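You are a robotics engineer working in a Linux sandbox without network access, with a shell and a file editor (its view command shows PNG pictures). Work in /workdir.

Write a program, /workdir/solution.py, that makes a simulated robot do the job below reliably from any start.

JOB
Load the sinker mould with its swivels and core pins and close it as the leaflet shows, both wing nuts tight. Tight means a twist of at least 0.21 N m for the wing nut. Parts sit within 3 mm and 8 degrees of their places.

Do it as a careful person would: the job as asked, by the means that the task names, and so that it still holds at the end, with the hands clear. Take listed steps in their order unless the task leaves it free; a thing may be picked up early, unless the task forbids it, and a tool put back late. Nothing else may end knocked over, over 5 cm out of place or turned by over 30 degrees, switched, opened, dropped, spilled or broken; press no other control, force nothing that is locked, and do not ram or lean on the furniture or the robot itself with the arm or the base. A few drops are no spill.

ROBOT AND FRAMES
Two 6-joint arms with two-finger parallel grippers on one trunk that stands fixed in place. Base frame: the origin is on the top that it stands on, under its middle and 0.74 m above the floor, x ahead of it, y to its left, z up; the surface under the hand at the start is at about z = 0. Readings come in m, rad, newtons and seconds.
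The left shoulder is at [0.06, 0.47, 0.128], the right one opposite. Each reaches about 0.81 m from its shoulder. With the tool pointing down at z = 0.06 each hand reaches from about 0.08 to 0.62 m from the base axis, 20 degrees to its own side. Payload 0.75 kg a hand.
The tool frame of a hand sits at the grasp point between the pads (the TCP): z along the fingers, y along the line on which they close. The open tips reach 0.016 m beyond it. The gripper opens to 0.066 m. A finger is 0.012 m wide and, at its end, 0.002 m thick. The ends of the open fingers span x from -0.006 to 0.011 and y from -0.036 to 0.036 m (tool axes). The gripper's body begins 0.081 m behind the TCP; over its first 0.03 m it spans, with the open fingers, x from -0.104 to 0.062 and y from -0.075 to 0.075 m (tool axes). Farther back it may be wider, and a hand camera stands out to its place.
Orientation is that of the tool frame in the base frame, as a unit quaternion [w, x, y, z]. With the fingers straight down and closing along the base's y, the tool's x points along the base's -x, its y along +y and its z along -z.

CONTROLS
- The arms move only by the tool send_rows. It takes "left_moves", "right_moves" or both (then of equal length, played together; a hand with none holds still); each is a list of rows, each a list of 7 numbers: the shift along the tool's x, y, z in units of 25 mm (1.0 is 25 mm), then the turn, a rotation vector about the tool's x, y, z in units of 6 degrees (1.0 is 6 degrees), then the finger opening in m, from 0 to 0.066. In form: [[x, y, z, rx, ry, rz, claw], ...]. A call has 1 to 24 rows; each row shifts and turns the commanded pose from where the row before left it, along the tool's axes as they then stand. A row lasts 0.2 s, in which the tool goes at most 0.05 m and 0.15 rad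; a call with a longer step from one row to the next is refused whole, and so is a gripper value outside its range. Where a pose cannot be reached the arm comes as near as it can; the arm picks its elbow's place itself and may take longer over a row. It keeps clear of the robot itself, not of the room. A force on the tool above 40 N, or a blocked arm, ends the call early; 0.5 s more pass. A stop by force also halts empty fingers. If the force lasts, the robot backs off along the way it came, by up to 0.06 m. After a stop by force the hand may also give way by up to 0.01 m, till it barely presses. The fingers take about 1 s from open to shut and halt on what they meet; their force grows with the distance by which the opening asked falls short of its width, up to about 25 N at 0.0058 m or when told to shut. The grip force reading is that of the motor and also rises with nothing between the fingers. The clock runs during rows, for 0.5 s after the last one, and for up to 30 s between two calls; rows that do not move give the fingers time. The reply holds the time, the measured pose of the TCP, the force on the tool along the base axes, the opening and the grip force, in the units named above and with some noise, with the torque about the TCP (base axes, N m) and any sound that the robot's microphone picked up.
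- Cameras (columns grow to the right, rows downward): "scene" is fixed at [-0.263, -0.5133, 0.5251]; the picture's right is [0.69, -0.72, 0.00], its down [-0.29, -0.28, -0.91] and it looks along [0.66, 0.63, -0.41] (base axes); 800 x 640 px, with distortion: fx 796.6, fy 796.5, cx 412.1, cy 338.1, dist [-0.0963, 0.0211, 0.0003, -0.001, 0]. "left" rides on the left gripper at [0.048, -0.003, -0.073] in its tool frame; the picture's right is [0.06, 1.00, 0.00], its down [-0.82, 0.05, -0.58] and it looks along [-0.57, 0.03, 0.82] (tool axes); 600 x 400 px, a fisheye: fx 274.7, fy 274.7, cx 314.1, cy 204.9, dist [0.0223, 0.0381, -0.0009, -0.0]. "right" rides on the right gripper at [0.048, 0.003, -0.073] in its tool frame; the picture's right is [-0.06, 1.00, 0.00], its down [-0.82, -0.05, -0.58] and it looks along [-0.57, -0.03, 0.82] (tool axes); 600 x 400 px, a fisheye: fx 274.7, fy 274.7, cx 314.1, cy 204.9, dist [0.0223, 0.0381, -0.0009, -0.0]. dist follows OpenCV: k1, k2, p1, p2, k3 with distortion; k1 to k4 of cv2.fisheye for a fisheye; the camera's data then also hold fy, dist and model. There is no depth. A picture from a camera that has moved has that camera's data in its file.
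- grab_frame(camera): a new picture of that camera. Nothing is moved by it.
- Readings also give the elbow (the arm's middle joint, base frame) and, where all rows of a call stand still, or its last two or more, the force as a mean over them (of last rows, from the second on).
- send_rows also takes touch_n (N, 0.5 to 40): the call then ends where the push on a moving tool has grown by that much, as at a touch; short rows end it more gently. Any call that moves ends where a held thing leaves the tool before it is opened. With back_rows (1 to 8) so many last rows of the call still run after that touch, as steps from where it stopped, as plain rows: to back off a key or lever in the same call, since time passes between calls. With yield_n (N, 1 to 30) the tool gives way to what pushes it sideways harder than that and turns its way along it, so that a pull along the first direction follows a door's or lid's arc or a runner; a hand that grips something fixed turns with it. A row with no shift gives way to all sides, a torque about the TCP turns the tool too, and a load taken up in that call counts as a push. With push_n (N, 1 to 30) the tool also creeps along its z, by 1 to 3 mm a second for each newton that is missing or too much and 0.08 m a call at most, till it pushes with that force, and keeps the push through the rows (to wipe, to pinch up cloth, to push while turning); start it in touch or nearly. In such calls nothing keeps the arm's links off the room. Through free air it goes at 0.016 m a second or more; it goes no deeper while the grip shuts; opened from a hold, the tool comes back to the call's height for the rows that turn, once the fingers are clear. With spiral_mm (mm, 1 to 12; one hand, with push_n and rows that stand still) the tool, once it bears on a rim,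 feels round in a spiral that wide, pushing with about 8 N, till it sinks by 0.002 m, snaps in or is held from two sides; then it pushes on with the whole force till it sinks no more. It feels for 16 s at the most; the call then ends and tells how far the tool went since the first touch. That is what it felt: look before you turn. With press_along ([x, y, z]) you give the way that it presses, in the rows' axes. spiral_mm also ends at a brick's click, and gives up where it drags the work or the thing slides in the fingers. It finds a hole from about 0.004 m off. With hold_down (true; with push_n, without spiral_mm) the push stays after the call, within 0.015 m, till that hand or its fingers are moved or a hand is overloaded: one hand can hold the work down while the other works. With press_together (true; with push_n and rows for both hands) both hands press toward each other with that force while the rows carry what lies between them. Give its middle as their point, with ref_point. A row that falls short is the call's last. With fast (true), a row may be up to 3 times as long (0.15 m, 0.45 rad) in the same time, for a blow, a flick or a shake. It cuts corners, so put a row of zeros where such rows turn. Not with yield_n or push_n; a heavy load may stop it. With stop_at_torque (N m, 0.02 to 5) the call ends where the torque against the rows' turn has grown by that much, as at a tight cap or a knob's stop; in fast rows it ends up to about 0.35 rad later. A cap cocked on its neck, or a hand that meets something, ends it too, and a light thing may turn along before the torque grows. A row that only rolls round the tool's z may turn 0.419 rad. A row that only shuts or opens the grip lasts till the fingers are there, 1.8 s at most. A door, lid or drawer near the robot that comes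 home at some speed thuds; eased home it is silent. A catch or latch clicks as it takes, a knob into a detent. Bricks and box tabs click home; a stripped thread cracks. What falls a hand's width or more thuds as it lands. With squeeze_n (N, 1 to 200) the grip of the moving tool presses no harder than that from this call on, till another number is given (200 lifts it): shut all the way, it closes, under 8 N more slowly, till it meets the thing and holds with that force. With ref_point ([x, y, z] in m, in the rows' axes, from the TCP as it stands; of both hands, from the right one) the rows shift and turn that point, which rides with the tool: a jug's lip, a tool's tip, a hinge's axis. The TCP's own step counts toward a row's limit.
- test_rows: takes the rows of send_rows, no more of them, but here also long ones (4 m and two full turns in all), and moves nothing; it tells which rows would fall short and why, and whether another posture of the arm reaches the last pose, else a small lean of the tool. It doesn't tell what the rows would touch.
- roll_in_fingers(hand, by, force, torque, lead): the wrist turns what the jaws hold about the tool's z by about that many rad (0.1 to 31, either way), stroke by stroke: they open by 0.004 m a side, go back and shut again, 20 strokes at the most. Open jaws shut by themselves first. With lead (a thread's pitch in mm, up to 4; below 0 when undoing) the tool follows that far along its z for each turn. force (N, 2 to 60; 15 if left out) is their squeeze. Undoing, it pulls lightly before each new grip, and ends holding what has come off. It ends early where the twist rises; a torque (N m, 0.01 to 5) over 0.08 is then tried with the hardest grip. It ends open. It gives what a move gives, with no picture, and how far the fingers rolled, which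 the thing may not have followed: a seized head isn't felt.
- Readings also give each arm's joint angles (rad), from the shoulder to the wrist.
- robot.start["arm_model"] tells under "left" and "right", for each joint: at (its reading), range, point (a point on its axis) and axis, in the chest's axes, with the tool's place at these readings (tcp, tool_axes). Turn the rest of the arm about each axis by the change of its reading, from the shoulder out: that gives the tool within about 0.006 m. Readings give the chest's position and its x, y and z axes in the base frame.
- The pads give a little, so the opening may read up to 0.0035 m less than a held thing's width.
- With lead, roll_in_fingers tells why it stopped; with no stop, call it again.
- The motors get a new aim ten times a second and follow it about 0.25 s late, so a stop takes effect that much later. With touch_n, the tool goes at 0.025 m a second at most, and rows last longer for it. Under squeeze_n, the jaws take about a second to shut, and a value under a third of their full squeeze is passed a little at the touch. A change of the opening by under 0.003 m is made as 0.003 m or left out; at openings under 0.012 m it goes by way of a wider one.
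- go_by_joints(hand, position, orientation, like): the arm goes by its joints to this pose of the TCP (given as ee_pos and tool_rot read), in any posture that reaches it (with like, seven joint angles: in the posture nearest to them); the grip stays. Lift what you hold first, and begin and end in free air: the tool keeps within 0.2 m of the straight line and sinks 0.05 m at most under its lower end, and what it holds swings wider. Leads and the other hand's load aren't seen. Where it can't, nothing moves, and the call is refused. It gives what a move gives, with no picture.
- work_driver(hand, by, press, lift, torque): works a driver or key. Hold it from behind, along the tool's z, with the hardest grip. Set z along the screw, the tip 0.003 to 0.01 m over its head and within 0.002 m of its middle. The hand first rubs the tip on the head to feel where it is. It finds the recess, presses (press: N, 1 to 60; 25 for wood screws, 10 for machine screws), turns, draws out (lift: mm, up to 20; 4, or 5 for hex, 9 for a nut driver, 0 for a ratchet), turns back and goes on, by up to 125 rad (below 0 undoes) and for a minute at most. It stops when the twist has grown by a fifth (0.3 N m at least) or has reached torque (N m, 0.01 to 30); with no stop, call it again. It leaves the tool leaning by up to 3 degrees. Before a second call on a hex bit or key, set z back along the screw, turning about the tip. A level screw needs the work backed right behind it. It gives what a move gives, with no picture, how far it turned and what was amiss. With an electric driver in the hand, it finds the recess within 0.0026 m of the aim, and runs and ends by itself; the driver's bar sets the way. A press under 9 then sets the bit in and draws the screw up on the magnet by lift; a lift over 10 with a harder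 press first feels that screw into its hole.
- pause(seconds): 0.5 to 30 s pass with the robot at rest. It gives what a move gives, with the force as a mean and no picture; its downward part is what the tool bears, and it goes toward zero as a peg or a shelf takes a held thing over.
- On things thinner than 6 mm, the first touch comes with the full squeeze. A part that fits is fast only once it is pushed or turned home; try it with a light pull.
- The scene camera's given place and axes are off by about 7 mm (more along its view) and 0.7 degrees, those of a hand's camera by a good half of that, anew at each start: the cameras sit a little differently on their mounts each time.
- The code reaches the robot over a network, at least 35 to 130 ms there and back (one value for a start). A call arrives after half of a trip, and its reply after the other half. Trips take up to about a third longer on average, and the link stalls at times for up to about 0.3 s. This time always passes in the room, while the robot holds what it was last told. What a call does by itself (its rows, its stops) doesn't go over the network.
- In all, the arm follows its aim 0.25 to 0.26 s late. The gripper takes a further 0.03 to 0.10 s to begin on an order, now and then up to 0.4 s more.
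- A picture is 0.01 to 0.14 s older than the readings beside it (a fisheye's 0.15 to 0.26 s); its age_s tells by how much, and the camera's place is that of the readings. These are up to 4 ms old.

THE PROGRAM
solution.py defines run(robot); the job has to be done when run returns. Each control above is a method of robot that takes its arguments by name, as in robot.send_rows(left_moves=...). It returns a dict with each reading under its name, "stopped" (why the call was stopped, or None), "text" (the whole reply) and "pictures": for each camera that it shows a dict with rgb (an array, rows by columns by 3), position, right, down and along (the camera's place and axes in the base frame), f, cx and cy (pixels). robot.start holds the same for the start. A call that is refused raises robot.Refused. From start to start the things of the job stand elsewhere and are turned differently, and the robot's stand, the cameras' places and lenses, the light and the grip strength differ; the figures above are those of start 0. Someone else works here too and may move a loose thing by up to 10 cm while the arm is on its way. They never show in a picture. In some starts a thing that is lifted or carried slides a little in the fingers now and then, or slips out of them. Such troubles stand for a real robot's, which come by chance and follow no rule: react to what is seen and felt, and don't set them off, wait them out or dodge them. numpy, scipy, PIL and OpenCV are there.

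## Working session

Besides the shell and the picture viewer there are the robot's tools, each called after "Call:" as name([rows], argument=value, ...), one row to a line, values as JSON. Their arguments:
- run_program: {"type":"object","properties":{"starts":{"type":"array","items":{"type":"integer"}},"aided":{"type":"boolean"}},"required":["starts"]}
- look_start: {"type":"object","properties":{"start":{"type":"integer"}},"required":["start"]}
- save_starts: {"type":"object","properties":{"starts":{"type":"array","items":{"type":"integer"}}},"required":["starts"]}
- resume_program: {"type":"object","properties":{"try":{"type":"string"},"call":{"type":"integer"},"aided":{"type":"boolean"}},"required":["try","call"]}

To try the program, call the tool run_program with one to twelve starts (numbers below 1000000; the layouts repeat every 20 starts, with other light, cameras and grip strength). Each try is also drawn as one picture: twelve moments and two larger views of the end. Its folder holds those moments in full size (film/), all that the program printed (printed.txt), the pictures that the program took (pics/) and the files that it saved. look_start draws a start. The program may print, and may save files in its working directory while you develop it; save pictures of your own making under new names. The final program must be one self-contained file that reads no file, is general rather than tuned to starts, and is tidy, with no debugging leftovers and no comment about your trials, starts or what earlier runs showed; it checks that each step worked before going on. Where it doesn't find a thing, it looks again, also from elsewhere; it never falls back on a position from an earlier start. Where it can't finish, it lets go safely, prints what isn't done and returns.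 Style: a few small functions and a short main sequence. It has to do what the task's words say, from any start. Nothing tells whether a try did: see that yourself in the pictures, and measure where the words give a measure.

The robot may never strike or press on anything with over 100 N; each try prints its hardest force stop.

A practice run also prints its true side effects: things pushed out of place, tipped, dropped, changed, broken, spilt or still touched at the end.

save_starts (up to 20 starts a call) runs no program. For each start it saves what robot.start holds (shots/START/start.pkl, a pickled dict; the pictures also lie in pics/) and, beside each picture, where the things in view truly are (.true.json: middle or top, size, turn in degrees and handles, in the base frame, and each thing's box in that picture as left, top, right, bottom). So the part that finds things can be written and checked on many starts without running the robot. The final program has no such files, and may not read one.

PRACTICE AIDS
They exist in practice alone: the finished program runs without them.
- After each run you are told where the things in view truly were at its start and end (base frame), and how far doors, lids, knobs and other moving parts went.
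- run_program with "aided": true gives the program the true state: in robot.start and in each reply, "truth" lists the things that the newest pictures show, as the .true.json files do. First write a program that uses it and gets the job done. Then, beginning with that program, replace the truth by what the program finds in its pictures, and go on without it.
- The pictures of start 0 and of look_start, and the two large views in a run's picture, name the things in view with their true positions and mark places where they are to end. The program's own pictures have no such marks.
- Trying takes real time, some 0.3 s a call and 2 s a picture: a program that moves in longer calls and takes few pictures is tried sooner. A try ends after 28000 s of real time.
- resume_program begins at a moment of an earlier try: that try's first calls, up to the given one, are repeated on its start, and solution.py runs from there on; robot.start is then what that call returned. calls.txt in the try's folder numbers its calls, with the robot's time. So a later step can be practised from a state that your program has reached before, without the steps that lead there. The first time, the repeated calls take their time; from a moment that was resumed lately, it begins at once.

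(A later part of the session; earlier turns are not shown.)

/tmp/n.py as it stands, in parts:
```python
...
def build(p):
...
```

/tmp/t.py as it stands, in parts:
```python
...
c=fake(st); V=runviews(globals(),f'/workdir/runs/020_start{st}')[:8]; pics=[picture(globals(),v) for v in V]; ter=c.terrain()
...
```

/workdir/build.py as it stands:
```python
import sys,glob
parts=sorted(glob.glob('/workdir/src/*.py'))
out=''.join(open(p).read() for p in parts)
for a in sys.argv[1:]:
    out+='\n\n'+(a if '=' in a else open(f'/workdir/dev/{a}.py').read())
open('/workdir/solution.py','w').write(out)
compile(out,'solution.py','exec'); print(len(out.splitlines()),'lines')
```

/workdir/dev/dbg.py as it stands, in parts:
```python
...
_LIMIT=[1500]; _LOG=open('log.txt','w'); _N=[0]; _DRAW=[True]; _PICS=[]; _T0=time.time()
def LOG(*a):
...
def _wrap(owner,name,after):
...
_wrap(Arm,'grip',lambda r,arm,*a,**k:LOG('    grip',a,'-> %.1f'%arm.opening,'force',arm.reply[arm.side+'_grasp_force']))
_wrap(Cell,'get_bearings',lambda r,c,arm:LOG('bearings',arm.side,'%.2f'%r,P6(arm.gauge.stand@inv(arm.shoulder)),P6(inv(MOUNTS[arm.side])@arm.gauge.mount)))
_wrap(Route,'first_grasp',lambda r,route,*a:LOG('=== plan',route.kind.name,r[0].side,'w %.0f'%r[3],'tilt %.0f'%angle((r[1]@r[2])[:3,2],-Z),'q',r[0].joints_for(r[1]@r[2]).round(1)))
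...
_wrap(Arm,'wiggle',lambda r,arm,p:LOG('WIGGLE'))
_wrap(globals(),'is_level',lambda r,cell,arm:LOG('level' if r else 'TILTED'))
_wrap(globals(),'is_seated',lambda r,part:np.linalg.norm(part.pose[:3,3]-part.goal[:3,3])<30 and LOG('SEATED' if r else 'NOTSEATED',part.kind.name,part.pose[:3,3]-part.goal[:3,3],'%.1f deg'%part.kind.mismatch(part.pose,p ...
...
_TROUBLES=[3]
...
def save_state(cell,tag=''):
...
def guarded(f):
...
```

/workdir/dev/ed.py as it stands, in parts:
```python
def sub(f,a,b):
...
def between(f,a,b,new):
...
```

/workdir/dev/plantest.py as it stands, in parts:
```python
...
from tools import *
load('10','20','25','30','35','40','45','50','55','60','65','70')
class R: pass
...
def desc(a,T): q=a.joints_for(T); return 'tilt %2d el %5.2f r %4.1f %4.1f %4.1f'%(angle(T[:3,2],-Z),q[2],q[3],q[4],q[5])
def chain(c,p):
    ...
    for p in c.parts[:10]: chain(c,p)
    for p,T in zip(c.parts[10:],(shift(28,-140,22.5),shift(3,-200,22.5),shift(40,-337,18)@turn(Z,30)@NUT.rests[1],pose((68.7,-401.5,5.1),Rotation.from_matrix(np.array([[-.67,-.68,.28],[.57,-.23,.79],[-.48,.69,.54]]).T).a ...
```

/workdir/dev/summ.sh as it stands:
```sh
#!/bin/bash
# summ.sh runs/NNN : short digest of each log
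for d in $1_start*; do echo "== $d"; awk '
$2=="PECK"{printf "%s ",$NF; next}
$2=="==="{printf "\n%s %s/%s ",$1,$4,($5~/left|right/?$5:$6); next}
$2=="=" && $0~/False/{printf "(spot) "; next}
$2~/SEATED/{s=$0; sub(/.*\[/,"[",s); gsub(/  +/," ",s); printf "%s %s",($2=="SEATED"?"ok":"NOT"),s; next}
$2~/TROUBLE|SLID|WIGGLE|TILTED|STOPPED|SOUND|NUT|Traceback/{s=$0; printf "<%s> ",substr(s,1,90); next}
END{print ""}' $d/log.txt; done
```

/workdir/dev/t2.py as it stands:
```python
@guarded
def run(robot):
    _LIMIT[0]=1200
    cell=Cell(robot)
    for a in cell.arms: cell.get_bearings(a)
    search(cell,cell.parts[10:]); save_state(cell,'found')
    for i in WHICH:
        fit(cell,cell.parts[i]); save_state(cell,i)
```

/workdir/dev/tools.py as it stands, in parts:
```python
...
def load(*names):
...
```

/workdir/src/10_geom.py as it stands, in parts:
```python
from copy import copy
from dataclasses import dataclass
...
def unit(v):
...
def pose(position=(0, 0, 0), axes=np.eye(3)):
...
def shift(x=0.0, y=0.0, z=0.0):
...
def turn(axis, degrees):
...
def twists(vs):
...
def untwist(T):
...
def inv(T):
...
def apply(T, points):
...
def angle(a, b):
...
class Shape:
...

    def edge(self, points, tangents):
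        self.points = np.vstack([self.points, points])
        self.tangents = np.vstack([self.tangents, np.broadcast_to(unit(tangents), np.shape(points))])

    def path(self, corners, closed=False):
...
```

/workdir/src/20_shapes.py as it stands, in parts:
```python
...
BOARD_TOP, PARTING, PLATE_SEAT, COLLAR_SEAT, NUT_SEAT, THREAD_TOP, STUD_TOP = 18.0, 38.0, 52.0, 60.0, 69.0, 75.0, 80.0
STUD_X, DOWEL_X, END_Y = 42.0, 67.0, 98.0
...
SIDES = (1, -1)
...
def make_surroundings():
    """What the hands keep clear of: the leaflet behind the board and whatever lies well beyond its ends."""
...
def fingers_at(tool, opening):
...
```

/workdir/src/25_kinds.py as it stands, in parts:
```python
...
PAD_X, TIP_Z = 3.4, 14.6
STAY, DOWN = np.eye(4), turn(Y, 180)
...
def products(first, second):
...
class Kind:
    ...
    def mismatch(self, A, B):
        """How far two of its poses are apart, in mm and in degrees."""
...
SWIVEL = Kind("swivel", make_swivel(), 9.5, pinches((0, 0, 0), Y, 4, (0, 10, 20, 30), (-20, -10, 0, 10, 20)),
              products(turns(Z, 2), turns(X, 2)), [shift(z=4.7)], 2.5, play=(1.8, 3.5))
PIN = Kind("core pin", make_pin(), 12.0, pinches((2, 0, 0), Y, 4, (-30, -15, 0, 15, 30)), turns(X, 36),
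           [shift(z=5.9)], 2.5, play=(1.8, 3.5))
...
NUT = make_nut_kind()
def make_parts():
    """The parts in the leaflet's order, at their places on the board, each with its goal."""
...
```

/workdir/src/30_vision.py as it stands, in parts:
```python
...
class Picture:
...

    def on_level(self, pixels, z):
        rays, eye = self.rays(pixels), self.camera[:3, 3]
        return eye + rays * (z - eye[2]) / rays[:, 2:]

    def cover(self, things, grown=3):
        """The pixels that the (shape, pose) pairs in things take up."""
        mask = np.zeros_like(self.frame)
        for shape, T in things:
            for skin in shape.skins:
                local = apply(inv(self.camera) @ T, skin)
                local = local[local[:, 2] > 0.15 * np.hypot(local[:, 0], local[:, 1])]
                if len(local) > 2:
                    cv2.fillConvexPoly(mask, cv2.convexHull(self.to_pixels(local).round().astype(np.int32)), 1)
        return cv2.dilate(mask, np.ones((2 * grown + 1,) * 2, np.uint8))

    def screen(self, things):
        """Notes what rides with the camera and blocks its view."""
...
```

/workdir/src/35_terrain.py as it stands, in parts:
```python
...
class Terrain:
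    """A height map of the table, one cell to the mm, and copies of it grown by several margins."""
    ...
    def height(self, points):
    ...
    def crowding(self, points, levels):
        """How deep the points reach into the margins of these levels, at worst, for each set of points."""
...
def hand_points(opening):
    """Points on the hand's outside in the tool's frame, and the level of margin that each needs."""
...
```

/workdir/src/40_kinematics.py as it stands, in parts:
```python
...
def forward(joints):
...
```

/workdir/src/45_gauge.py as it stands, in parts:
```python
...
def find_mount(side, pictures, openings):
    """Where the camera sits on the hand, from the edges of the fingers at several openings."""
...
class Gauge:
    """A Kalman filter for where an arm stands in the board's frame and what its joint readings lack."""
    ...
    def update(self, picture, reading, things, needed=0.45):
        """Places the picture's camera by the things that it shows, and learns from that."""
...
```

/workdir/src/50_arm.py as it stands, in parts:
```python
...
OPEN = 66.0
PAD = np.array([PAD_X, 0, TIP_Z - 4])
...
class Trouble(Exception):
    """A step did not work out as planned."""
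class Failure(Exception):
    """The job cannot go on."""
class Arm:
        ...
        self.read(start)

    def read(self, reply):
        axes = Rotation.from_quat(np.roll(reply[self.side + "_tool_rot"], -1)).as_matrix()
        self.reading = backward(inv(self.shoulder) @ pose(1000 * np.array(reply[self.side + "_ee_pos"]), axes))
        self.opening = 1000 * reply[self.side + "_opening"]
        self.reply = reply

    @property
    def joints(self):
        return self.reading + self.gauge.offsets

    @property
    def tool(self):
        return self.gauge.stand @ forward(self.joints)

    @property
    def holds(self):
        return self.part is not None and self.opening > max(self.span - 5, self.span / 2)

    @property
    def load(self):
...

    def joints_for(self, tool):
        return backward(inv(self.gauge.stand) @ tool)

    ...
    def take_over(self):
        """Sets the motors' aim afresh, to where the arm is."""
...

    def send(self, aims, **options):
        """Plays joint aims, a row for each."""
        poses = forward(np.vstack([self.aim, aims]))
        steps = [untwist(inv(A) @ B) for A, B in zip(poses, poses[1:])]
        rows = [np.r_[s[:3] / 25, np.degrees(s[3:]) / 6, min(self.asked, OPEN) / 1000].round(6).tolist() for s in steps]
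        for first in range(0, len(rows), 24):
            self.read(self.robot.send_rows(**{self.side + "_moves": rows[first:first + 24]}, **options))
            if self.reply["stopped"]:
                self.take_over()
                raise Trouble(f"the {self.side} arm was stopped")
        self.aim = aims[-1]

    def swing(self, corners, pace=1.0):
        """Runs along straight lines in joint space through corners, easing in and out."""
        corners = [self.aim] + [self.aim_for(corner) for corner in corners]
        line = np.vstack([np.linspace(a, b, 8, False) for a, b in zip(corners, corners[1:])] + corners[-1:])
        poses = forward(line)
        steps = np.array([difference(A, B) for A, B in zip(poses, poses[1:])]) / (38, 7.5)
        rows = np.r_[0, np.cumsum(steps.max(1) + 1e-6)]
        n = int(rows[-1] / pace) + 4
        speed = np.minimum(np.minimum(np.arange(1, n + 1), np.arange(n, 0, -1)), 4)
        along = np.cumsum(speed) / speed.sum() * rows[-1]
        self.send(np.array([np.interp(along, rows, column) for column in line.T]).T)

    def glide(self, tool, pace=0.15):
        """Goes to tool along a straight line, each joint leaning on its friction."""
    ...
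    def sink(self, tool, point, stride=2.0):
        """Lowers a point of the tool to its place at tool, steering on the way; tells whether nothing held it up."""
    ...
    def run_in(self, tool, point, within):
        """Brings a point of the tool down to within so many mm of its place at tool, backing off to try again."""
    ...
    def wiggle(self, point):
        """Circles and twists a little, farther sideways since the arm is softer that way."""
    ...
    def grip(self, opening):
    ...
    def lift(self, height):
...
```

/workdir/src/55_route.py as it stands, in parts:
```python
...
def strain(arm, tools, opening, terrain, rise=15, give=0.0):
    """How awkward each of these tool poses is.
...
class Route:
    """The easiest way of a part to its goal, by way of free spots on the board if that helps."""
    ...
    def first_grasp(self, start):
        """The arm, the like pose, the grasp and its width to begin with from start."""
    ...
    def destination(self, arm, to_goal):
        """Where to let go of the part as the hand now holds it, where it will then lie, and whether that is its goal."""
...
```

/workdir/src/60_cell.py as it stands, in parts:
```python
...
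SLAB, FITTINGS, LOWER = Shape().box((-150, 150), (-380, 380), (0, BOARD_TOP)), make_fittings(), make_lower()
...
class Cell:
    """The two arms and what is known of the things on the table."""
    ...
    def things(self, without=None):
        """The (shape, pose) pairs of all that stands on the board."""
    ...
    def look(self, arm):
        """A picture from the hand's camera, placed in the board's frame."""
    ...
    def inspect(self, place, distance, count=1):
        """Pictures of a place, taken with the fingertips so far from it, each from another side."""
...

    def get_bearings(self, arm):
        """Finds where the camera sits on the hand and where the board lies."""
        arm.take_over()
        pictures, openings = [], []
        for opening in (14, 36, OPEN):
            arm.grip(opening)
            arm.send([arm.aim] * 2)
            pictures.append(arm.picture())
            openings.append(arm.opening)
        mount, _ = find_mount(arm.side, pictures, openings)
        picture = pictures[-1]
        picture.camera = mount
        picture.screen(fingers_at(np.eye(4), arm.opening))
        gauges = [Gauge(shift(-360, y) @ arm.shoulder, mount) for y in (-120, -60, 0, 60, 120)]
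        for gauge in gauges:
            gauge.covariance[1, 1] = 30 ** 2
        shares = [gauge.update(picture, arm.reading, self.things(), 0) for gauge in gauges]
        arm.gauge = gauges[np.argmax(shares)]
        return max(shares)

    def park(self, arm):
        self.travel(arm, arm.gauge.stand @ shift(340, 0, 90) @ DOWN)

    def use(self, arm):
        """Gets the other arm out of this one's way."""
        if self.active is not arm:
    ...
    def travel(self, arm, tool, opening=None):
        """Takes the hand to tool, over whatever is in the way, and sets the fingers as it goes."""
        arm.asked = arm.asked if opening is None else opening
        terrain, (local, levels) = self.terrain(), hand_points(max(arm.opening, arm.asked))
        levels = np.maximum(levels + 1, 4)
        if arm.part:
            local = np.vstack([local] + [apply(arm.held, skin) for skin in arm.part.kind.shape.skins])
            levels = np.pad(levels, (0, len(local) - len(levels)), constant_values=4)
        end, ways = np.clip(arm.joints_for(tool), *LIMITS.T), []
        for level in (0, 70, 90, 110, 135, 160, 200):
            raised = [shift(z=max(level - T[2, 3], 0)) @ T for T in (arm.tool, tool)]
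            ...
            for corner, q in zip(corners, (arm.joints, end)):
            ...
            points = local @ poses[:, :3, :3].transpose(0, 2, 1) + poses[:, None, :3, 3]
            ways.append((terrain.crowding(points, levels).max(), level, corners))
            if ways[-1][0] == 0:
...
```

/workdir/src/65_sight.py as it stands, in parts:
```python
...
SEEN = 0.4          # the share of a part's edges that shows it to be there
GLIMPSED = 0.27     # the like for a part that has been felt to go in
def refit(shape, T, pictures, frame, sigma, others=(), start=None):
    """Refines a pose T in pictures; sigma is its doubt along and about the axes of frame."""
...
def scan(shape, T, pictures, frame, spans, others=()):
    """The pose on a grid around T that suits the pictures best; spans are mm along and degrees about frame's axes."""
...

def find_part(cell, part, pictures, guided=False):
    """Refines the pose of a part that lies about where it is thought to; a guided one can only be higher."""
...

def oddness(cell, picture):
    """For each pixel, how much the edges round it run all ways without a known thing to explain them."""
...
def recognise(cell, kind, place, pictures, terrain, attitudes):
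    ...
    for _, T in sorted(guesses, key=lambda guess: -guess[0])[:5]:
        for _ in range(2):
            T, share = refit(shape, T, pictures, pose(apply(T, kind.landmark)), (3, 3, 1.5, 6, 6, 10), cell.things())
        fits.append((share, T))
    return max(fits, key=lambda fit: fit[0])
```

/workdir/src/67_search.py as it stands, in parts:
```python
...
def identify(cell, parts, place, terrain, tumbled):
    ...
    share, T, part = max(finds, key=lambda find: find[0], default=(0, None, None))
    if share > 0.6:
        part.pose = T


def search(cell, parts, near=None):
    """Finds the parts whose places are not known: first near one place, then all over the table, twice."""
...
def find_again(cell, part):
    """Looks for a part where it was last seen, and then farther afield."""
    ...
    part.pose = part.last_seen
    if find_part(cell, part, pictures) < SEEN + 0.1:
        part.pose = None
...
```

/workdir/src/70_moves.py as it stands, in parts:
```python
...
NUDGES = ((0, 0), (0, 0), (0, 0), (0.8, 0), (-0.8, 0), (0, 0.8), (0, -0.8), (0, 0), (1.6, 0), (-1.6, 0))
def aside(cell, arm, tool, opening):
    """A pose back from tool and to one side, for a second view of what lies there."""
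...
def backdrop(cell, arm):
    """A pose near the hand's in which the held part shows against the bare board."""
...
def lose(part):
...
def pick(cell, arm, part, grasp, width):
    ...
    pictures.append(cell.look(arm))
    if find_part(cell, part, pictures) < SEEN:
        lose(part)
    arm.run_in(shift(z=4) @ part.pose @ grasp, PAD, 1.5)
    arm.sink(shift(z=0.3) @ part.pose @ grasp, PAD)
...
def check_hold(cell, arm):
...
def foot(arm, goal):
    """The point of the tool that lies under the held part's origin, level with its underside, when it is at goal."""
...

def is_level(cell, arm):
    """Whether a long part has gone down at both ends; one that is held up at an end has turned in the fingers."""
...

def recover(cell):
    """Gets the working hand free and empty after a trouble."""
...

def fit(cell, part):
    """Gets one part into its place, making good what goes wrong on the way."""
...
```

```bash
cd /workdir && grep -h bearings runs/02[4-8]*/log.txt | awk '{printf "%s ",$4}'; echo; grep -h " look " runs/02[5-8]*/log.txt | awk '{print int($4*10)}' | sort -n | uniq -c; sed -n 38,67p src/40_kinematics.py; python3 - <<'E'
import sys; sys.path.insert(0,'/workdir/dev')
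from tools import *
load('10','20','25','30','35','40','45','50','55','60')
th=[(SLAB, STAY), (FITTINGS, STAY), (LOWER, STAY)]+[(p.kind.shape,p.pose) for p in make_parts()[:10]]
t=time.time(); Terrain(th); print(time.time()-t)
t=time.time(); Terrain(th+[(make_surroundings(),STAY)]); print(time.time()-t)
t=time.time(); Terrain([]); print(time.time()-t)
E
```

```text
0.82 0.82 0.76 0.83 0.92 0.92 0.83 0.80 0.81 0.82 0.77 0.82 0.92 0.91 0.83 0.82 0.81 0.82 0.77 0.83 0.92 0.91 0.83 0.81 
      2 4
     14 5
    107 6
    310 7
    282 8
     47 9
    at_shoulder, at_wrist = (np.arccos(np.clip((a * a + d * d - b * b) / (2 * a * d), -1, 1))
                             for a, b in ((upper, FOREARM), (FOREARM, upper)))
    shoulder, dip = np.arctan2(UPPER_ARM[2], UPPER_ARM[0]) - rise - at_shoulder, at_wrist - rise
    W = np.swapaxes(rotations(Z, waist) @ rotations(Y, dip), -1, -2) @ T[..., :3, :3] @ TOOL_AXES.T
    return np.stack([waist, shoulder, dip - shoulder, np.arctan2(W[..., 1, 0], -W[..., 2, 0]),
                     np.arccos(np.clip(W[..., 0, 0], -1, 1)), np.arctan2(W[..., 0, 1], W[..., 0, 2])], -1)


def slack(joints):
    """How far, in rad, the joint that is nearest to its limit stays from it."""
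    return np.minimum(joints - LIMITS[:, 0], LIMITS[:, 1] - joints).min(-1)


def jacobian(joints):
    """The tool's twist, in its own frame, for each joint's turn."""
    back = inv(forward(joints))
    return np.array([untwist(back @ T) for T in forward(joints + 1e-5 * np.eye(6))]).T / 1e-5


def moments(joints, load):
    """What gravity does to each joint (N m), with a load in N at the fingers."""
    elbow, wrist, T = linkage(joints)
    tool, outward = T[:3, 3], np.array([np.cos(joints[0]), np.sin(joints[0]), 0])
    masses = ((elbow / 2, 7.0), ((elbow + wrist) / 2, 8.0), (wrist + 0.4 * (tool - wrist), 8.0), (tool, load))
    pitch = np.cross(Z, outward)
    along = unit(wrist - elbow)
    axes = (pitch, pitch, along, unit(np.cross(along, T[:3, 2])))
    torques = [sum(np.cross(at - pivot, -weight * Z) @ axis for at, weight in masses[first:])
               for pivot, axis, first in zip((0, elbow, wrist, wrist), axes, (0, 1, 2, 2))]
    return np.r_[0, torques, 0] / 1000
0.10586738586425781
0.06714701652526855
0.02467489242553711
```

```bash
cd /workdir && python3 - <<'E'
import sys; sys.path.insert(0,'dev')
from ed import *
between('src/40_kinematics.py','def jacobian','def moments','')
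between('src/30_vision.py','    def on_level','    def cover','')
# ---- arm
f='src/50_arm.py'
sub(f,'''    def joints_for(self''','''    @property
    def twist(self):
        """How hard the wrist rolls on, in N m, its friction included."""
        return -self.tool[:3, 2] @ self.reply[self.side + "_wrist_torque"]

    def joints_for(self''')
between(f,'    def send(','    def swing','''    def play(self, aims, **options):
        """Plays joint aims, a row for each; tells whether they ran to their end."""
        poses = forward(np.vstack([self.aim, aims]))
        steps = [untwist(inv(A) @ B) for A, B in zip(poses, poses[1:])]
        rows = [np.r_[s[:3] / 25, np.degrees(s[3:]) / 6, min(self.asked, OPEN) / 1000].round(6).tolist() for s in steps]
        for first in range(0, len(rows), 24):
            self.read(self.robot.send_rows(**{self.side + "_moves": rows[first:first + 24]}, **options))
            if self.reply["stopped"]:
                self.take_over()
                return False
        self.aim = aims[-1]
        return True

    def send(self, aims):
        if not self.play(aims):
            raise Trouble(f"the {self.side} arm was stopped")

    def roll(self, to, step=0.2, **options):
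        """Turns the last joint alone; tells whether it got there."""
        rows = 1 + int(abs(to - self.aim[5]) / step)
        return self.play(np.linspace(self.aim, np.r_[self.aim[:5], to], rows + 1)[1:], **options)

''')
# ---- cell
f='src/60_cell.py'
between(f,'    def get_bearings','    def park','''    def get_bearings(self, arm):
        """Finds where the camera sits on the hand and where the board lies."""
        arm.take_over()
        for step in ((-40, 0, 20), (70, 0, 0), (-30, 0, -50), (0, 0, 30)):
            pictures, openings = [], []
            for opening in (14, 36, OPEN):
                arm.grip(opening)
                arm.send([arm.aim] * 2)
                pictures.append(arm.picture())
                openings.append(arm.opening)
            mount, _ = find_mount(arm.side, pictures, openings)
            picture = pictures[-1]
            picture.camera = mount
            picture.screen(fingers_at(np.eye(4), arm.opening))
            gauges = [Gauge(shift(-360, y) @ arm.shoulder, mount) for y in range(-180, 181, 60)]
            for gauge in gauges:
                gauge.covariance[1, 1] = 30 ** 2
            shares = [gauge.update(picture, arm.reading, self.things(), 0) for gauge in gauges]
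            if max(shares) > 0.55:
                arm.gauge = gauges[np.argmax(shares)]
                return
            arm.glide(shift(*step) @ arm.tool, 0.4)
        raise Failure("the board is not to be seen")

''')
between(f,'        terrain, (local, levels) = self.terrain(), hand_points','        end, ways','''        terrain, (local, _) = self.terrain(), hand_points(max(arm.opening, arm.asked))
        if arm.part:
            local = np.vstack([local, apply(arm.held, arm.part.kind.shape.skin)])
''')
sub(f,'terrain.crowding(points, levels).max()','terrain.crowding(points, 6).max()')
sub(f,'(0, 70, 90, 110, 135, 160, 200)','(0, 70, 85, 100, 115, 135, 160, 200)')
sub('src/10_geom.py','''    def edge(self, points''','''    @property
    def skin(self):
        return np.vstack(self.skins)

    def edge(self, points''')
import re,glob
for g in glob.glob('src/[2-9]*.py'):
    s=open(g).read(); open(g,'w').write(re.sub(r'np\.vstack\(([\w.]+)\.skins\)',r'\1.skin',s))
# ---- sight
f='src/65_sight.py'
between(f,'def find_part','def oddness','''def settle(kind, T, terrain):
    """T, made exact if the part seems to rest on a level surface in one of its usual ways."""
    outline = apply(T, kind.shape.skin)
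    ground = terrain.height(outline).max()
    rest = max(products(kind.rests, kind.alike), key=lambda rest: rest[2, :3] @ T[2, :3])
    up = T[:3, :3] @ rest[2, :3]
    if abs(outline[:, 2].min() - ground) > 3 or angle(up, Z) > 12:
        return T
    return pose((*T[:2, 3], ground + rest[2, 3]), twist(np.r_[0, 0, 0, np.cross(up, Z)])[:3, :3] @ T[:3, :3])


def expectation(cell, part):
    """Poses to look for a part round, how far to scan from them, its doubt after that, and the share that shows it."""
    kind, T = part.kind, part.pose
    if kind.entry < 4 or np.hypot(*(T - part.goal)[:2, 3]) > 4:
        spans = (4, 4, 0, 0, 0, 0 if abs(kind.shape.axis @ T[2, :3]) > 0.9 else 8)
        return [settle(kind, T, cell.terrain(part))], spans, (2, 2, 0.6, 1.5, 1.5, 5), SEEN
    if kind is NUT:
        return [part.goal @ turn(Z, a) for a in range(0, 180, 30)], (0, 0, 7, 0, 0, 15), (0.6, 0.6, 1.5, 3, 3, 8), SEEN
    heights = np.arange(3, np.clip(T[2, 3] - part.goal[2, 3], 0, kind.entry) + 4, 8)
    return [shift(z=z) @ part.goal for z in heights], (0, 0, 4, 0, 0, 0), (0.4, 0.4, 1.5, 1, 1, 1), GLIMPSED


def find_part(cell, part, pictures, margin=0.0):
    """Refines the pose of a part that lies about where it is thought to; tells whether it is there."""
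    shape, others, fits = part.kind.shape, cell.things(part), []
    guesses, spans, sigma, needed = expectation(cell, part)
    for T in guesses:
        T = scan(shape, T, pictures, pose(T[:3, 3]), spans, others)
        fits.append(refit(shape, T, pictures, pose(T[:3, 3]), sigma, others))
    part.pose, share = max(fits, key=lambda fit: fit[1])
    return share > needed + margin


def see_held(arm, pictures, slid=False):
    """Where the part sits in the fingers, and the share of edges that agree, if it has slid or if it has not."""
    shape = arm.part.kind.shape
    if slid:
        start = scan(shape, arm.held, pictures, pose(PAD), (0, 0, 9, 0, 20, 0))
        return refit(shape, arm.held, pictures, pose(PAD), (1.5, 0.4, 4, 1.5, 10, 1.5), start=start)
    ray = unit((PAD - arm.gauge.mount[:3, 3]) * (1, 0, 1))
    return refit(shape, arm.held, pictures, pose(PAD, np.c_[np.cross(Y, ray), Y, ray]), (1.5, 0.4, 0.15, 2, 4, 2))


def has_slid(arm, pictures):
    """Whether the pictures show the held part clearly better elsewhere in the fingers than where it was."""
    if len(arm.views) > len(pictures):
        _, share = refit(arm.part.kind.shape, arm.held, pictures, pose(PAD), np.full(6, 0.01))
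    else:
        _, share = see_held(arm, pictures)
    return share < 0.7 and see_held(arm, pictures, True)[1] > max(share + 0.15, 0.5)


''')
sub(f,'''        for _ in range(2):
            T, share = refit(shape, T, pictures, pose(apply(T, kind.landmark)), (3, 3, 1.5, 6, 6, 10), cell.things())
''','''        for _ in range(2):
            T, share = refit(shape, T, pictures, pose(apply(T, kind.landmark)), (3, 3, 1.5, 6, 6, 10), cell.things())
''')
f='src/67_search.py'
sub(f,'''    if share > 0.6:
        part.pose = T
''','''    if share > 0.6:
        part.pose = T
        find_part(cell, part, pictures)
''')
sub(f,'    if find_part(cell, part, pictures) < SEEN + 0.1:','    if not find_part(cell, part, pictures, 0.1):')
# ---- moves
f='src/70_moves.py'
sub(f,'    if find_part(cell, part, pictures) < SEEN:\n        lose(part)\n    arm.run_in','    if not find_part(cell, part, pictures):\n        lose(part)\n    arm.run_in')
between(f,'def is_level','def recover','''def has_entered(cell, arm, goal):
    """Whether the held part is down over its studs; one that is held up has slid or turned in the fingers."""
    cell.look(arm)
    held, _ = see_held(arm, arm.views[-1:], has_slid(arm, arm.views[-1:]))
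    holes = [(STUD_X, END_Y * side, goal[2, 3]) for side in SIDES] if arm.load else [goal[:3, 3]]
    motion = arm.tool @ held @ inv(goal)
    return apply(motion, holes)[:, 2].max() < STUD_TOP - 1.5 and angle(motion[:3, 2], Z) < 15


def lower(cell, arm, goal, entry):
    """Lowers the held part to goal, which it can first meet entry mm higher; tells whether it went in."""
    target, point = goal @ inv(arm.held), foot(arm, goal)
    arm.run_in(shift(z=entry + (3 if arm.load else 1.5)) @ target, point, 0.9 if entry else 2.5)
    arm.sink(shift(z=max(entry - 6, 0.3)) @ target, point)
    miss = arm.miss(target, point)
    if entry < 4:
        return miss[2] > -1.8 or entry == 0
    if -miss[2] > entry - min(3.5, entry / 2) or np.hypot(*miss[:2]) > 3:
        return False
    if arm.part.kind is NUT:
        return has_entered(cell, arm, goal)
    if arm.load and not has_entered(cell, arm, goal):
        arm.wiggle(point)
        arm.sink(shift(z=entry - 9) @ target, point)
        if not has_entered(cell, arm, goal):
            return False
    for _ in range(4):
        if arm.sink(shift(z=0.8) @ target, point, 3) or arm.miss(target, point)[2] > -2.5:
            break
        arm.wiggle(point)
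    return True


def put(cell, arm, goal, entry):
    """Brings the held part to goal, trying a little to each side if it is held up."""
    for nudge in NUDGES:
        cell.travel(arm, shift(z=entry + 28) @ goal @ inv(arm.held))
        check_hold(cell, arm)
        arm.glide(shift(z=entry + 14) @ goal @ inv(arm.held))
        check_hold(cell, arm)
        if lower(cell, arm, pose(arm.tool[:3, :2] @ nudge * (1, 1, 0)) @ goal, entry):
            return
        arm.glide(shift(z=entry + 26) @ goal @ inv(arm.held), 0.25)
        if not arm.load:
            cell.travel(arm, backdrop(cell, arm))
        arm.views = []
        check_hold(cell, arm)
    raise Trouble(f"the {arm.part.kind.name} does not go in")


def look_back(cell, arm, part):
    """Draws the open hand back from a part and finds it from two sides."""
    tool = arm.tool
    arm.lift(30)
    pictures = [cell.look(arm)]
    arm.glide(shift(z=10) @ aside(cell, arm, tool, arm.opening), 0.4)
    pictures.append(cell.look(arm))
    if not find_part(cell, part, pictures):
        lose(part)


def let_go(cell, arm, rest):
    """Opens the fingers and looks where the part has come to lie."""
    part = arm.part
    arm.asked = arm.span + 8.5
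    arm.play([arm.aim])
    part.pose, arm.part = rest, None
    look_back(cell, arm, part)


def is_seated(part):
    offset = (part.pose - part.goal)[:3, 3]
    errors = part.kind.mismatch(part.pose, part.goal)
    if part.kind is NUT:
        errors = max(np.hypot(*offset[:2]), offset[2]), angle(part.pose[:3, 2], Z)
    return all(np.less(errors, part.kind.play))


def carry(cell, part):
    """Takes a part one stage nearer to its goal."""
    route, kind = Route(cell.arms, part, cell.terrain(part)), part.kind
    arm, part.pose, grasp, width = route.first_grasp(part.pose)
    pick(cell, arm, part, grasp, width)
    end, rest, final = route.destination(arm, True)
    put(cell, arm, end, kind.entry if final else 0)
    let_go(cell, arm, arm.tool @ arm.held if final and kind.entry > 6 else rest)


''')
between(f,'def fit(cell',None,'')
s=open(f).read().rstrip('\n')+'\n'; open(f,'w').write(s)
open('src/75_nuts.py','w').write('''

# ----------------------------------------------------------------- wing nuts
# The fingers push a nut round by its wings, half a turn at a time, and open wide to go back.

BETWEEN, WIDE = 18.0, 42.0
HUB = np.array([0, 0, TIP_Z - 5])       # the point of the tool that stays on the stud's axis
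STROKE_END, LAST_ROLL = 1.9, 2.85
TIGHT = 0.33                            # N m beyond the wrist's own friction


def stance(cell, part):
    """The arm that turns a nut best, and its tool pose with the fingers between the wings."""
    terrain, options = cell.terrain(part), []
    hub = pose((*part.goal[:2, 3], THREAD_TOP + 6))
    heading = turn(Z, np.degrees(np.arctan2(part.pose[1, 0], part.pose[0, 0])))
    for arm in cell.arms:
        for lean in (0, 4, 8, 12):
            tool = hub @ turn(np.cross((hub - arm.gauge.stand)[:3, 3], Z), lean) @ heading @ DOWN @ pose(-HUB)
            roll = arm.joints_for(tool)[5]
            cost = strain(arm, tool @ twists(np.outer(np.arange(-2, 2.6, 0.5) - roll, np.r_[0, 0, 0, Z])), WIDE, terrain, 30)
            options.append((cost.max() + lean / 30, arm, tool @ turn(Z, np.degrees((roll + 2.4) % np.pi - 2.4 - roll))))
    cost, arm, tool = min(options, key=lambda option: option[0])
    if np.isinf(cost):
        raise Failure("a wing nut cannot be reached on its stud")
    return arm, tool


def creep(arm):
    """Rolls the wrist on a little and gives the twist that this takes."""
    arm.roll(arm.aim[5] + 0.1)
    return arm.twist


def stroke(arm, idle):
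    """Turns the nut on by half a turn; tells whether it came tight on the way."""
    for _ in range(6):
        stopped = not arm.roll(STROKE_END, stop_at_torque=0.2)
        readings = [arm.twist]
        while arm.aim[5] < LAST_ROLL and (readings[-1] > idle + 0.1 or stopped and len(readings) < 4):
            readings.append(creep(arm))
            if np.mean(readings[-2:]) > idle + TIGHT:
                return True
        if arm.aim[5] > STROKE_END - 0.1:
            break
    return False


def tighten(cell, part):
    """Runs a nut down its stud till it is tight, and looks that it is down on its collar."""
    arm, tool = stance(cell, part)
    cell.use(arm)
    cell.travel(arm, shift(z=30) @ tool @ turn(Z, -29), WIDE)
    cell.look(arm)
    arm.run_in(tool @ turn(Z, -29), HUB, 1.5)
    idle = np.mean([creep(arm) for _ in range(6)][1:])
    for _ in range(18):
        arm.asked = BETWEEN
        arm.play([arm.aim])
        tight = stroke(arm, idle)
        if tight:
            arm.roll(arm.aim[5] - 0.8)
        arm.asked = WIDE
        arm.play([arm.aim])
        if tight:
            break
        arm.roll(STROKE_END - np.pi - 0.5, 0.4)
        arm.nudge(HUB, np.array([np.r_[0.6 * arm.miss(tool, HUB), 0, 0, 0]]))
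    look_back(cell, arm, part)
    if not tight or part.pose[2, 3] > NUT_SEAT + 2.5:
        raise Trouble("a wing nut does not run down its stud")
''')
open('src/80_main.py','w').write('''

# ----------------------------------------------------------------------- job

def fit(cell, part):
    """Gets one part into its place, making good what goes wrong on the way."""
    stuck, reason = False, f"the {part.kind.name} does not stay in its place"
    for _ in range(16):
        try:
            if stuck:
                recover(cell)
            stuck = False
            if part.pose is None:
                find_again(cell, part)
            if not is_seated(part):
                carry(cell, part)
                continue
            if part.kind is NUT:
                tighten(cell, part)
            else:
                part.pose = pose((*part.pose[:2, 3], part.goal[2, 3]))
            part.fitted = True
            return
        except Trouble as trouble:
            stuck, reason = True, trouble
    raise Failure(reason)


def review(cell, parts):
    """Looks once more at the parts that the upper half will hide, and puts back any that has shifted."""
    for kind in (SWIVEL, PIN):
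        group = [part for part in parts if part.kind is kind]
        pictures = cell.inspect(group[1].goal[:3, 3], 45, 2)
        for part in group:
            if not find_part(cell, part, pictures):
                part.last_seen, part.pose = part.pose, None
            part.fitted = False
    for part in parts:
        if not part.fitted:
            fit(cell, part)


def stand_clear(cell):
    """Gets both hands empty and away from the mould."""
    with suppress(Trouble):
        if cell.active and cell.active.part:
            recover(cell)
    with suppress(Trouble):
        if cell.active:
            cell.park(cell.active)


def run(robot):
    cell = Cell(robot)
    inner, outer = cell.parts[:8], cell.parts[8:]
    try:
        for arm in cell.arms:
            cell.get_bearings(arm)
        search(cell, [part for part in outer if part.pose is None])
        for part in inner:
            fit(cell, part)
        review(cell, inner)
        for part in outer:
            fit(cell, part)
        print("The mould is loaded and closed, and both wing nuts are tight.")
    except (Failure, Trouble) as reason:
        print(f"Stopped: {reason}. Not done:", ", ".join(part.kind.name for part in cell.parts if not part.fitted))
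    stand_clear(cell)
''')
sub('src/10_geom.py','from copy import copy','from contextlib import suppress\nfrom copy import copy')
# ---- dbg
f='dev/dbg.py'
sub(f,"_wrap(globals(),'is_level',lambda r,cell,arm:LOG('level' if r else 'TILTED'))","""_wrap(globals(),'has_entered',lambda r,cell,arm,goal:LOG('entered' if r else 'TILTED'))
_wrap(globals(),'stroke',lambda r,arm,idle:LOG('  TIGHT' if r else '  stroke','q %.2f twist %.2f idle %.2f'%(arm.reading[5],arm.twist,idle),'open %.1f'%arm.opening,apply(arm.tool,HUB)))
_wrap(globals(),'creep',lambda r,arm:LOG('    creep q %.2f %.2f'%(arm.reading[5],r)))
_wrap(globals(),'stance',lambda r,cell,part:LOG('=== plan screw',r[0].side,'tilt %.0f'%angle(r[1][:3,2],-Z),'q',r[0].joints_for(r[1]).round(1)))
_wrap(globals(),'fit',lambda r,cell,part:save_state(cell,cell.parts.index(part)))
_wrap(globals(),'search',lambda r,cell,*a:save_state(cell,'found'))""")
sub(f,"LOG('bearings',arm.side,'%.2f'%r,","LOG('bearings',arm.side,")
open('dev/t2.py','w').write('''@guarded
def run(robot):
    _LIMIT[0]=1500; _TROUBLES[0]=4
    cell=Cell(robot)
    for a in cell.arms: cell.get_bearings(a)
    search(cell,cell.parts[10:])
    for i in WHICH: fit(cell,cell.parts[i])
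''')
open('dev/full.py','w').write('''_LIMIT[0]=2200; _TROUBLES[0]=10
run=guarded(run)
''')
sub('dev/summ.sh','TROUBLE|SLID','TROUBLE|TIGHT|SLID')
sub('dev/plantest.py',"'65','70')","'65','67','70','75')")
sub('dev/plantest.py',"p.pose=T; chain(c,p)","p.pose=T; chain(c,p)\n    for p in c.parts[12:]:\n        p.pose=p.goal; a,T=stance(c,p); print('screw',a.side,desc(a,T))")
E
python3 build.py dbg full && python3 dev/smoke.py && python3 dev/plantest.py 1 13 0 | grep -v -E "^(dowel|swivel|core)"
```

```text
1794 lines
undefined: set()
unknown attrs: set()
unused: {'_PICS', 'load_state'}
start 1
upper half  left  w58 tilt 18 el  0.50 r -0.4  0.8  1.4 | tilt 18 el -0.46 r -0.2  1.1  0.8 True 0.1s
sprue plate right w26 tilt 20 el  0.20 r  0.4  0.9  1.7 | tilt 20 el -0.36 r  0.3  1.1  2.3 True 0.2s
collar      right w16 tilt  0 el -0.07 r  0.0  1.1  2.4 | tilt  0 el -0.46 r  0.0  1.3  0.1 (-75.0, 0.0, 0) 0.6s
collar      left  w16 tilt  0 el -0.34 r  0.0  1.3 -0.1 | tilt  0 el -0.31 r  0.0  1.3  0.8 True 0.7s
collar      right w16 tilt  0 el  0.19 r  0.0  1.0 -0.0 | tilt  0 el -0.41 r  0.0  1.4 -0.7 True 0.6s
wing nut    right w31 tilt 15 el  0.34 r  0.3  1.0  1.1 | tilt 65 el -0.37 r -1.2  1.3  2.0 (-74.0, 50.0, 37) 3.5s
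wing nut    left  w31 tilt  0 el -0.08 r  0.0  1.1 -1.1 | tilt  0 el -0.35 r  0.0  1.4  0.8 True 3.6s
wing nut    right w14 tilt 10 el  0.31 r  0.2  1.1  2.4 | tilt  0 el  0.07 r  0.0  1.1 -0.0 (-80.0, -100.0, 67) 3.7s
wing nut    right w31 tilt 25 el  0.48 r  0.5  0.6  2.1 | tilt 61 el  0.40 r -1.3  1.1  2.4 (-74.0, -100.0, 31) 3.9s
wing nut    right w31 tilt  0 el  0.06 r  0.0  1.1  1.0 | tilt  0 el -0.45 r  0.0  1.4 -0.7 True 4.2s
screw left tilt  0 el -0.32 r  0.0  1.4 -0.8
screw right tilt  0 el -0.42 r -0.0  1.4 -2.3
start 13
upper half  left  w58 tilt 18 el  0.29 r -0.3  0.8  1.1 | tilt 18 el -0.46 r -0.1  1.0  0.4 (-115.0, 0.0, 0) 0.1s
upper half  right w58 tilt  6 el  0.22 r  0.1  0.9 -0.5 | tilt  6 el -0.29 r  0.1  1.2 -0.8 True 0.1s
sprue plate right w26 tilt 10 el  0.09 r -0.2  1.2 -1.1 | tilt 10 el -0.11 r  0.1  1.1  2.3 True 0.3s
collar      right w16 tilt 10 el  0.35 r  0.2  0.8 -0.8 | tilt 10 el -0.72 r  0.0  1.3 -0.1 True 0.7s
collar      right w16 tilt  0 el  0.45 r  0.0  0.9  0.0 | tilt  0 el -0.01 r  0.0  1.2  0.7 True 0.8s
wing nut    right w31 tilt 15 el  0.38 r  0.2  1.1  0.9 | tilt 65 el  0.44 r -1.0  1.5  2.6 (-114.0, -101.0, 37) 3.8s
wing nut    right w31 tilt 20 el  0.49 r  0.4  1.0  1.1 | tilt 20 el -0.52 r  0.2  1.2  2.4 True 4.0s
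wing nut    right w14 tilt 10 el  0.31 r  0.1  1.1  2.2 | tilt  0 el  0.07 r  0.0  1.1 -0.0 (-80.0, -0.0, 67) 3.9s
wing nut    right w31 tilt 25 el  0.48 r  0.5  0.6  2.1 | tilt 61 el  0.45 r -0.9  1.4  2.5 (-114.0, -100.0, 31) 3.9s
wing nut    right w31 tilt  0 el  0.52 r  0.0  0.9  1.5 | tilt  0 el -0.04 r  0.0  1.3 -0.9 True 4.0s
screw left tilt 12 el -0.54 r  0.0  1.2 -0.9
screw right tilt  0 el -0.02 r -0.0  1.2  0.7
start 0
upper half  left  w58 tilt  0 el  0.54 r  0.0  0.9  1.2 | tilt  0 el -0.30 r  0.0  1.3  0.8 True 0.1s
sprue plate right w26 tilt 10 el -0.16 r  0.2  1.1 -1.0 | tilt 10 el -0.38 r  0.1  1.1 -0.4 (-115.0, -50.0, 0) 0.3s
sprue plate left  w26 tilt 10 el -0.27 r  0.1  1.4  0.4 | tilt 10 el -0.03 r -0.1  1.1 -2.2 True 0.3s
collar      right w16 tilt 10 el -0.35 r  0.1  1.1 -0.4 | tilt 10 el -0.22 r -0.0  1.0  0.1 (-75.0, -100.0, 0) 0.7s
collar      left  w16 tilt  0 el -0.34 r  0.0  1.2 -0.1 | tilt  0 el  0.05 r  0.0  1.2 -0.6 True 0.8s
collar      right w16 tilt 10 el -0.40 r  0.0  1.4  0.1 | tilt 10 el -0.76 r  0.1  1.4  2.5 True 0.7s
wing nut    right w31 tilt 15 el  0.20 r  0.3  1.0  1.3 | tilt 65 el -0.38 r -1.2  1.3  2.0 (-74.0, -50.0, 37) 3.8s
wing nut    left  w31 tilt  0 el -0.07 r  0.0  1.1 -1.1 | tilt  0 el  0.02 r  0.0  1.2  0.9 True 3.9s
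wing nut    right w14 tilt 10 el  0.19 r  0.2  1.1  2.6 | tilt  0 el -0.45 r -0.0  1.3  0.1 (-80.0, -100.0, 67) 3.9s
wing nut    right w31 tilt 25 el  0.12 r  0.4  0.7  2.4 | tilt 61 el -0.38 r -1.2  1.3  2.0 (-74.0, -50.0, 31) 3.7s
wing nut    left  w31 tilt 20 el  0.09 r  0.4  1.0 -1.4 | tilt 20 el -0.45 r -0.3  1.1  0.8 True 3.8s
screw left tilt  0 el  0.04 r  0.0  1.2 -0.7
screw left tilt 12 el -0.52 r  0.0  1.2 -0.9
```

```bash
cd /workdir
python3 build.py dbg t2 "WHICH=range(8,14)" && python3 dev/smoke.py
```

```text
1802 lines
undefined: set()
unknown attrs: set()
unused: {'load_state', '_PICS'}
```

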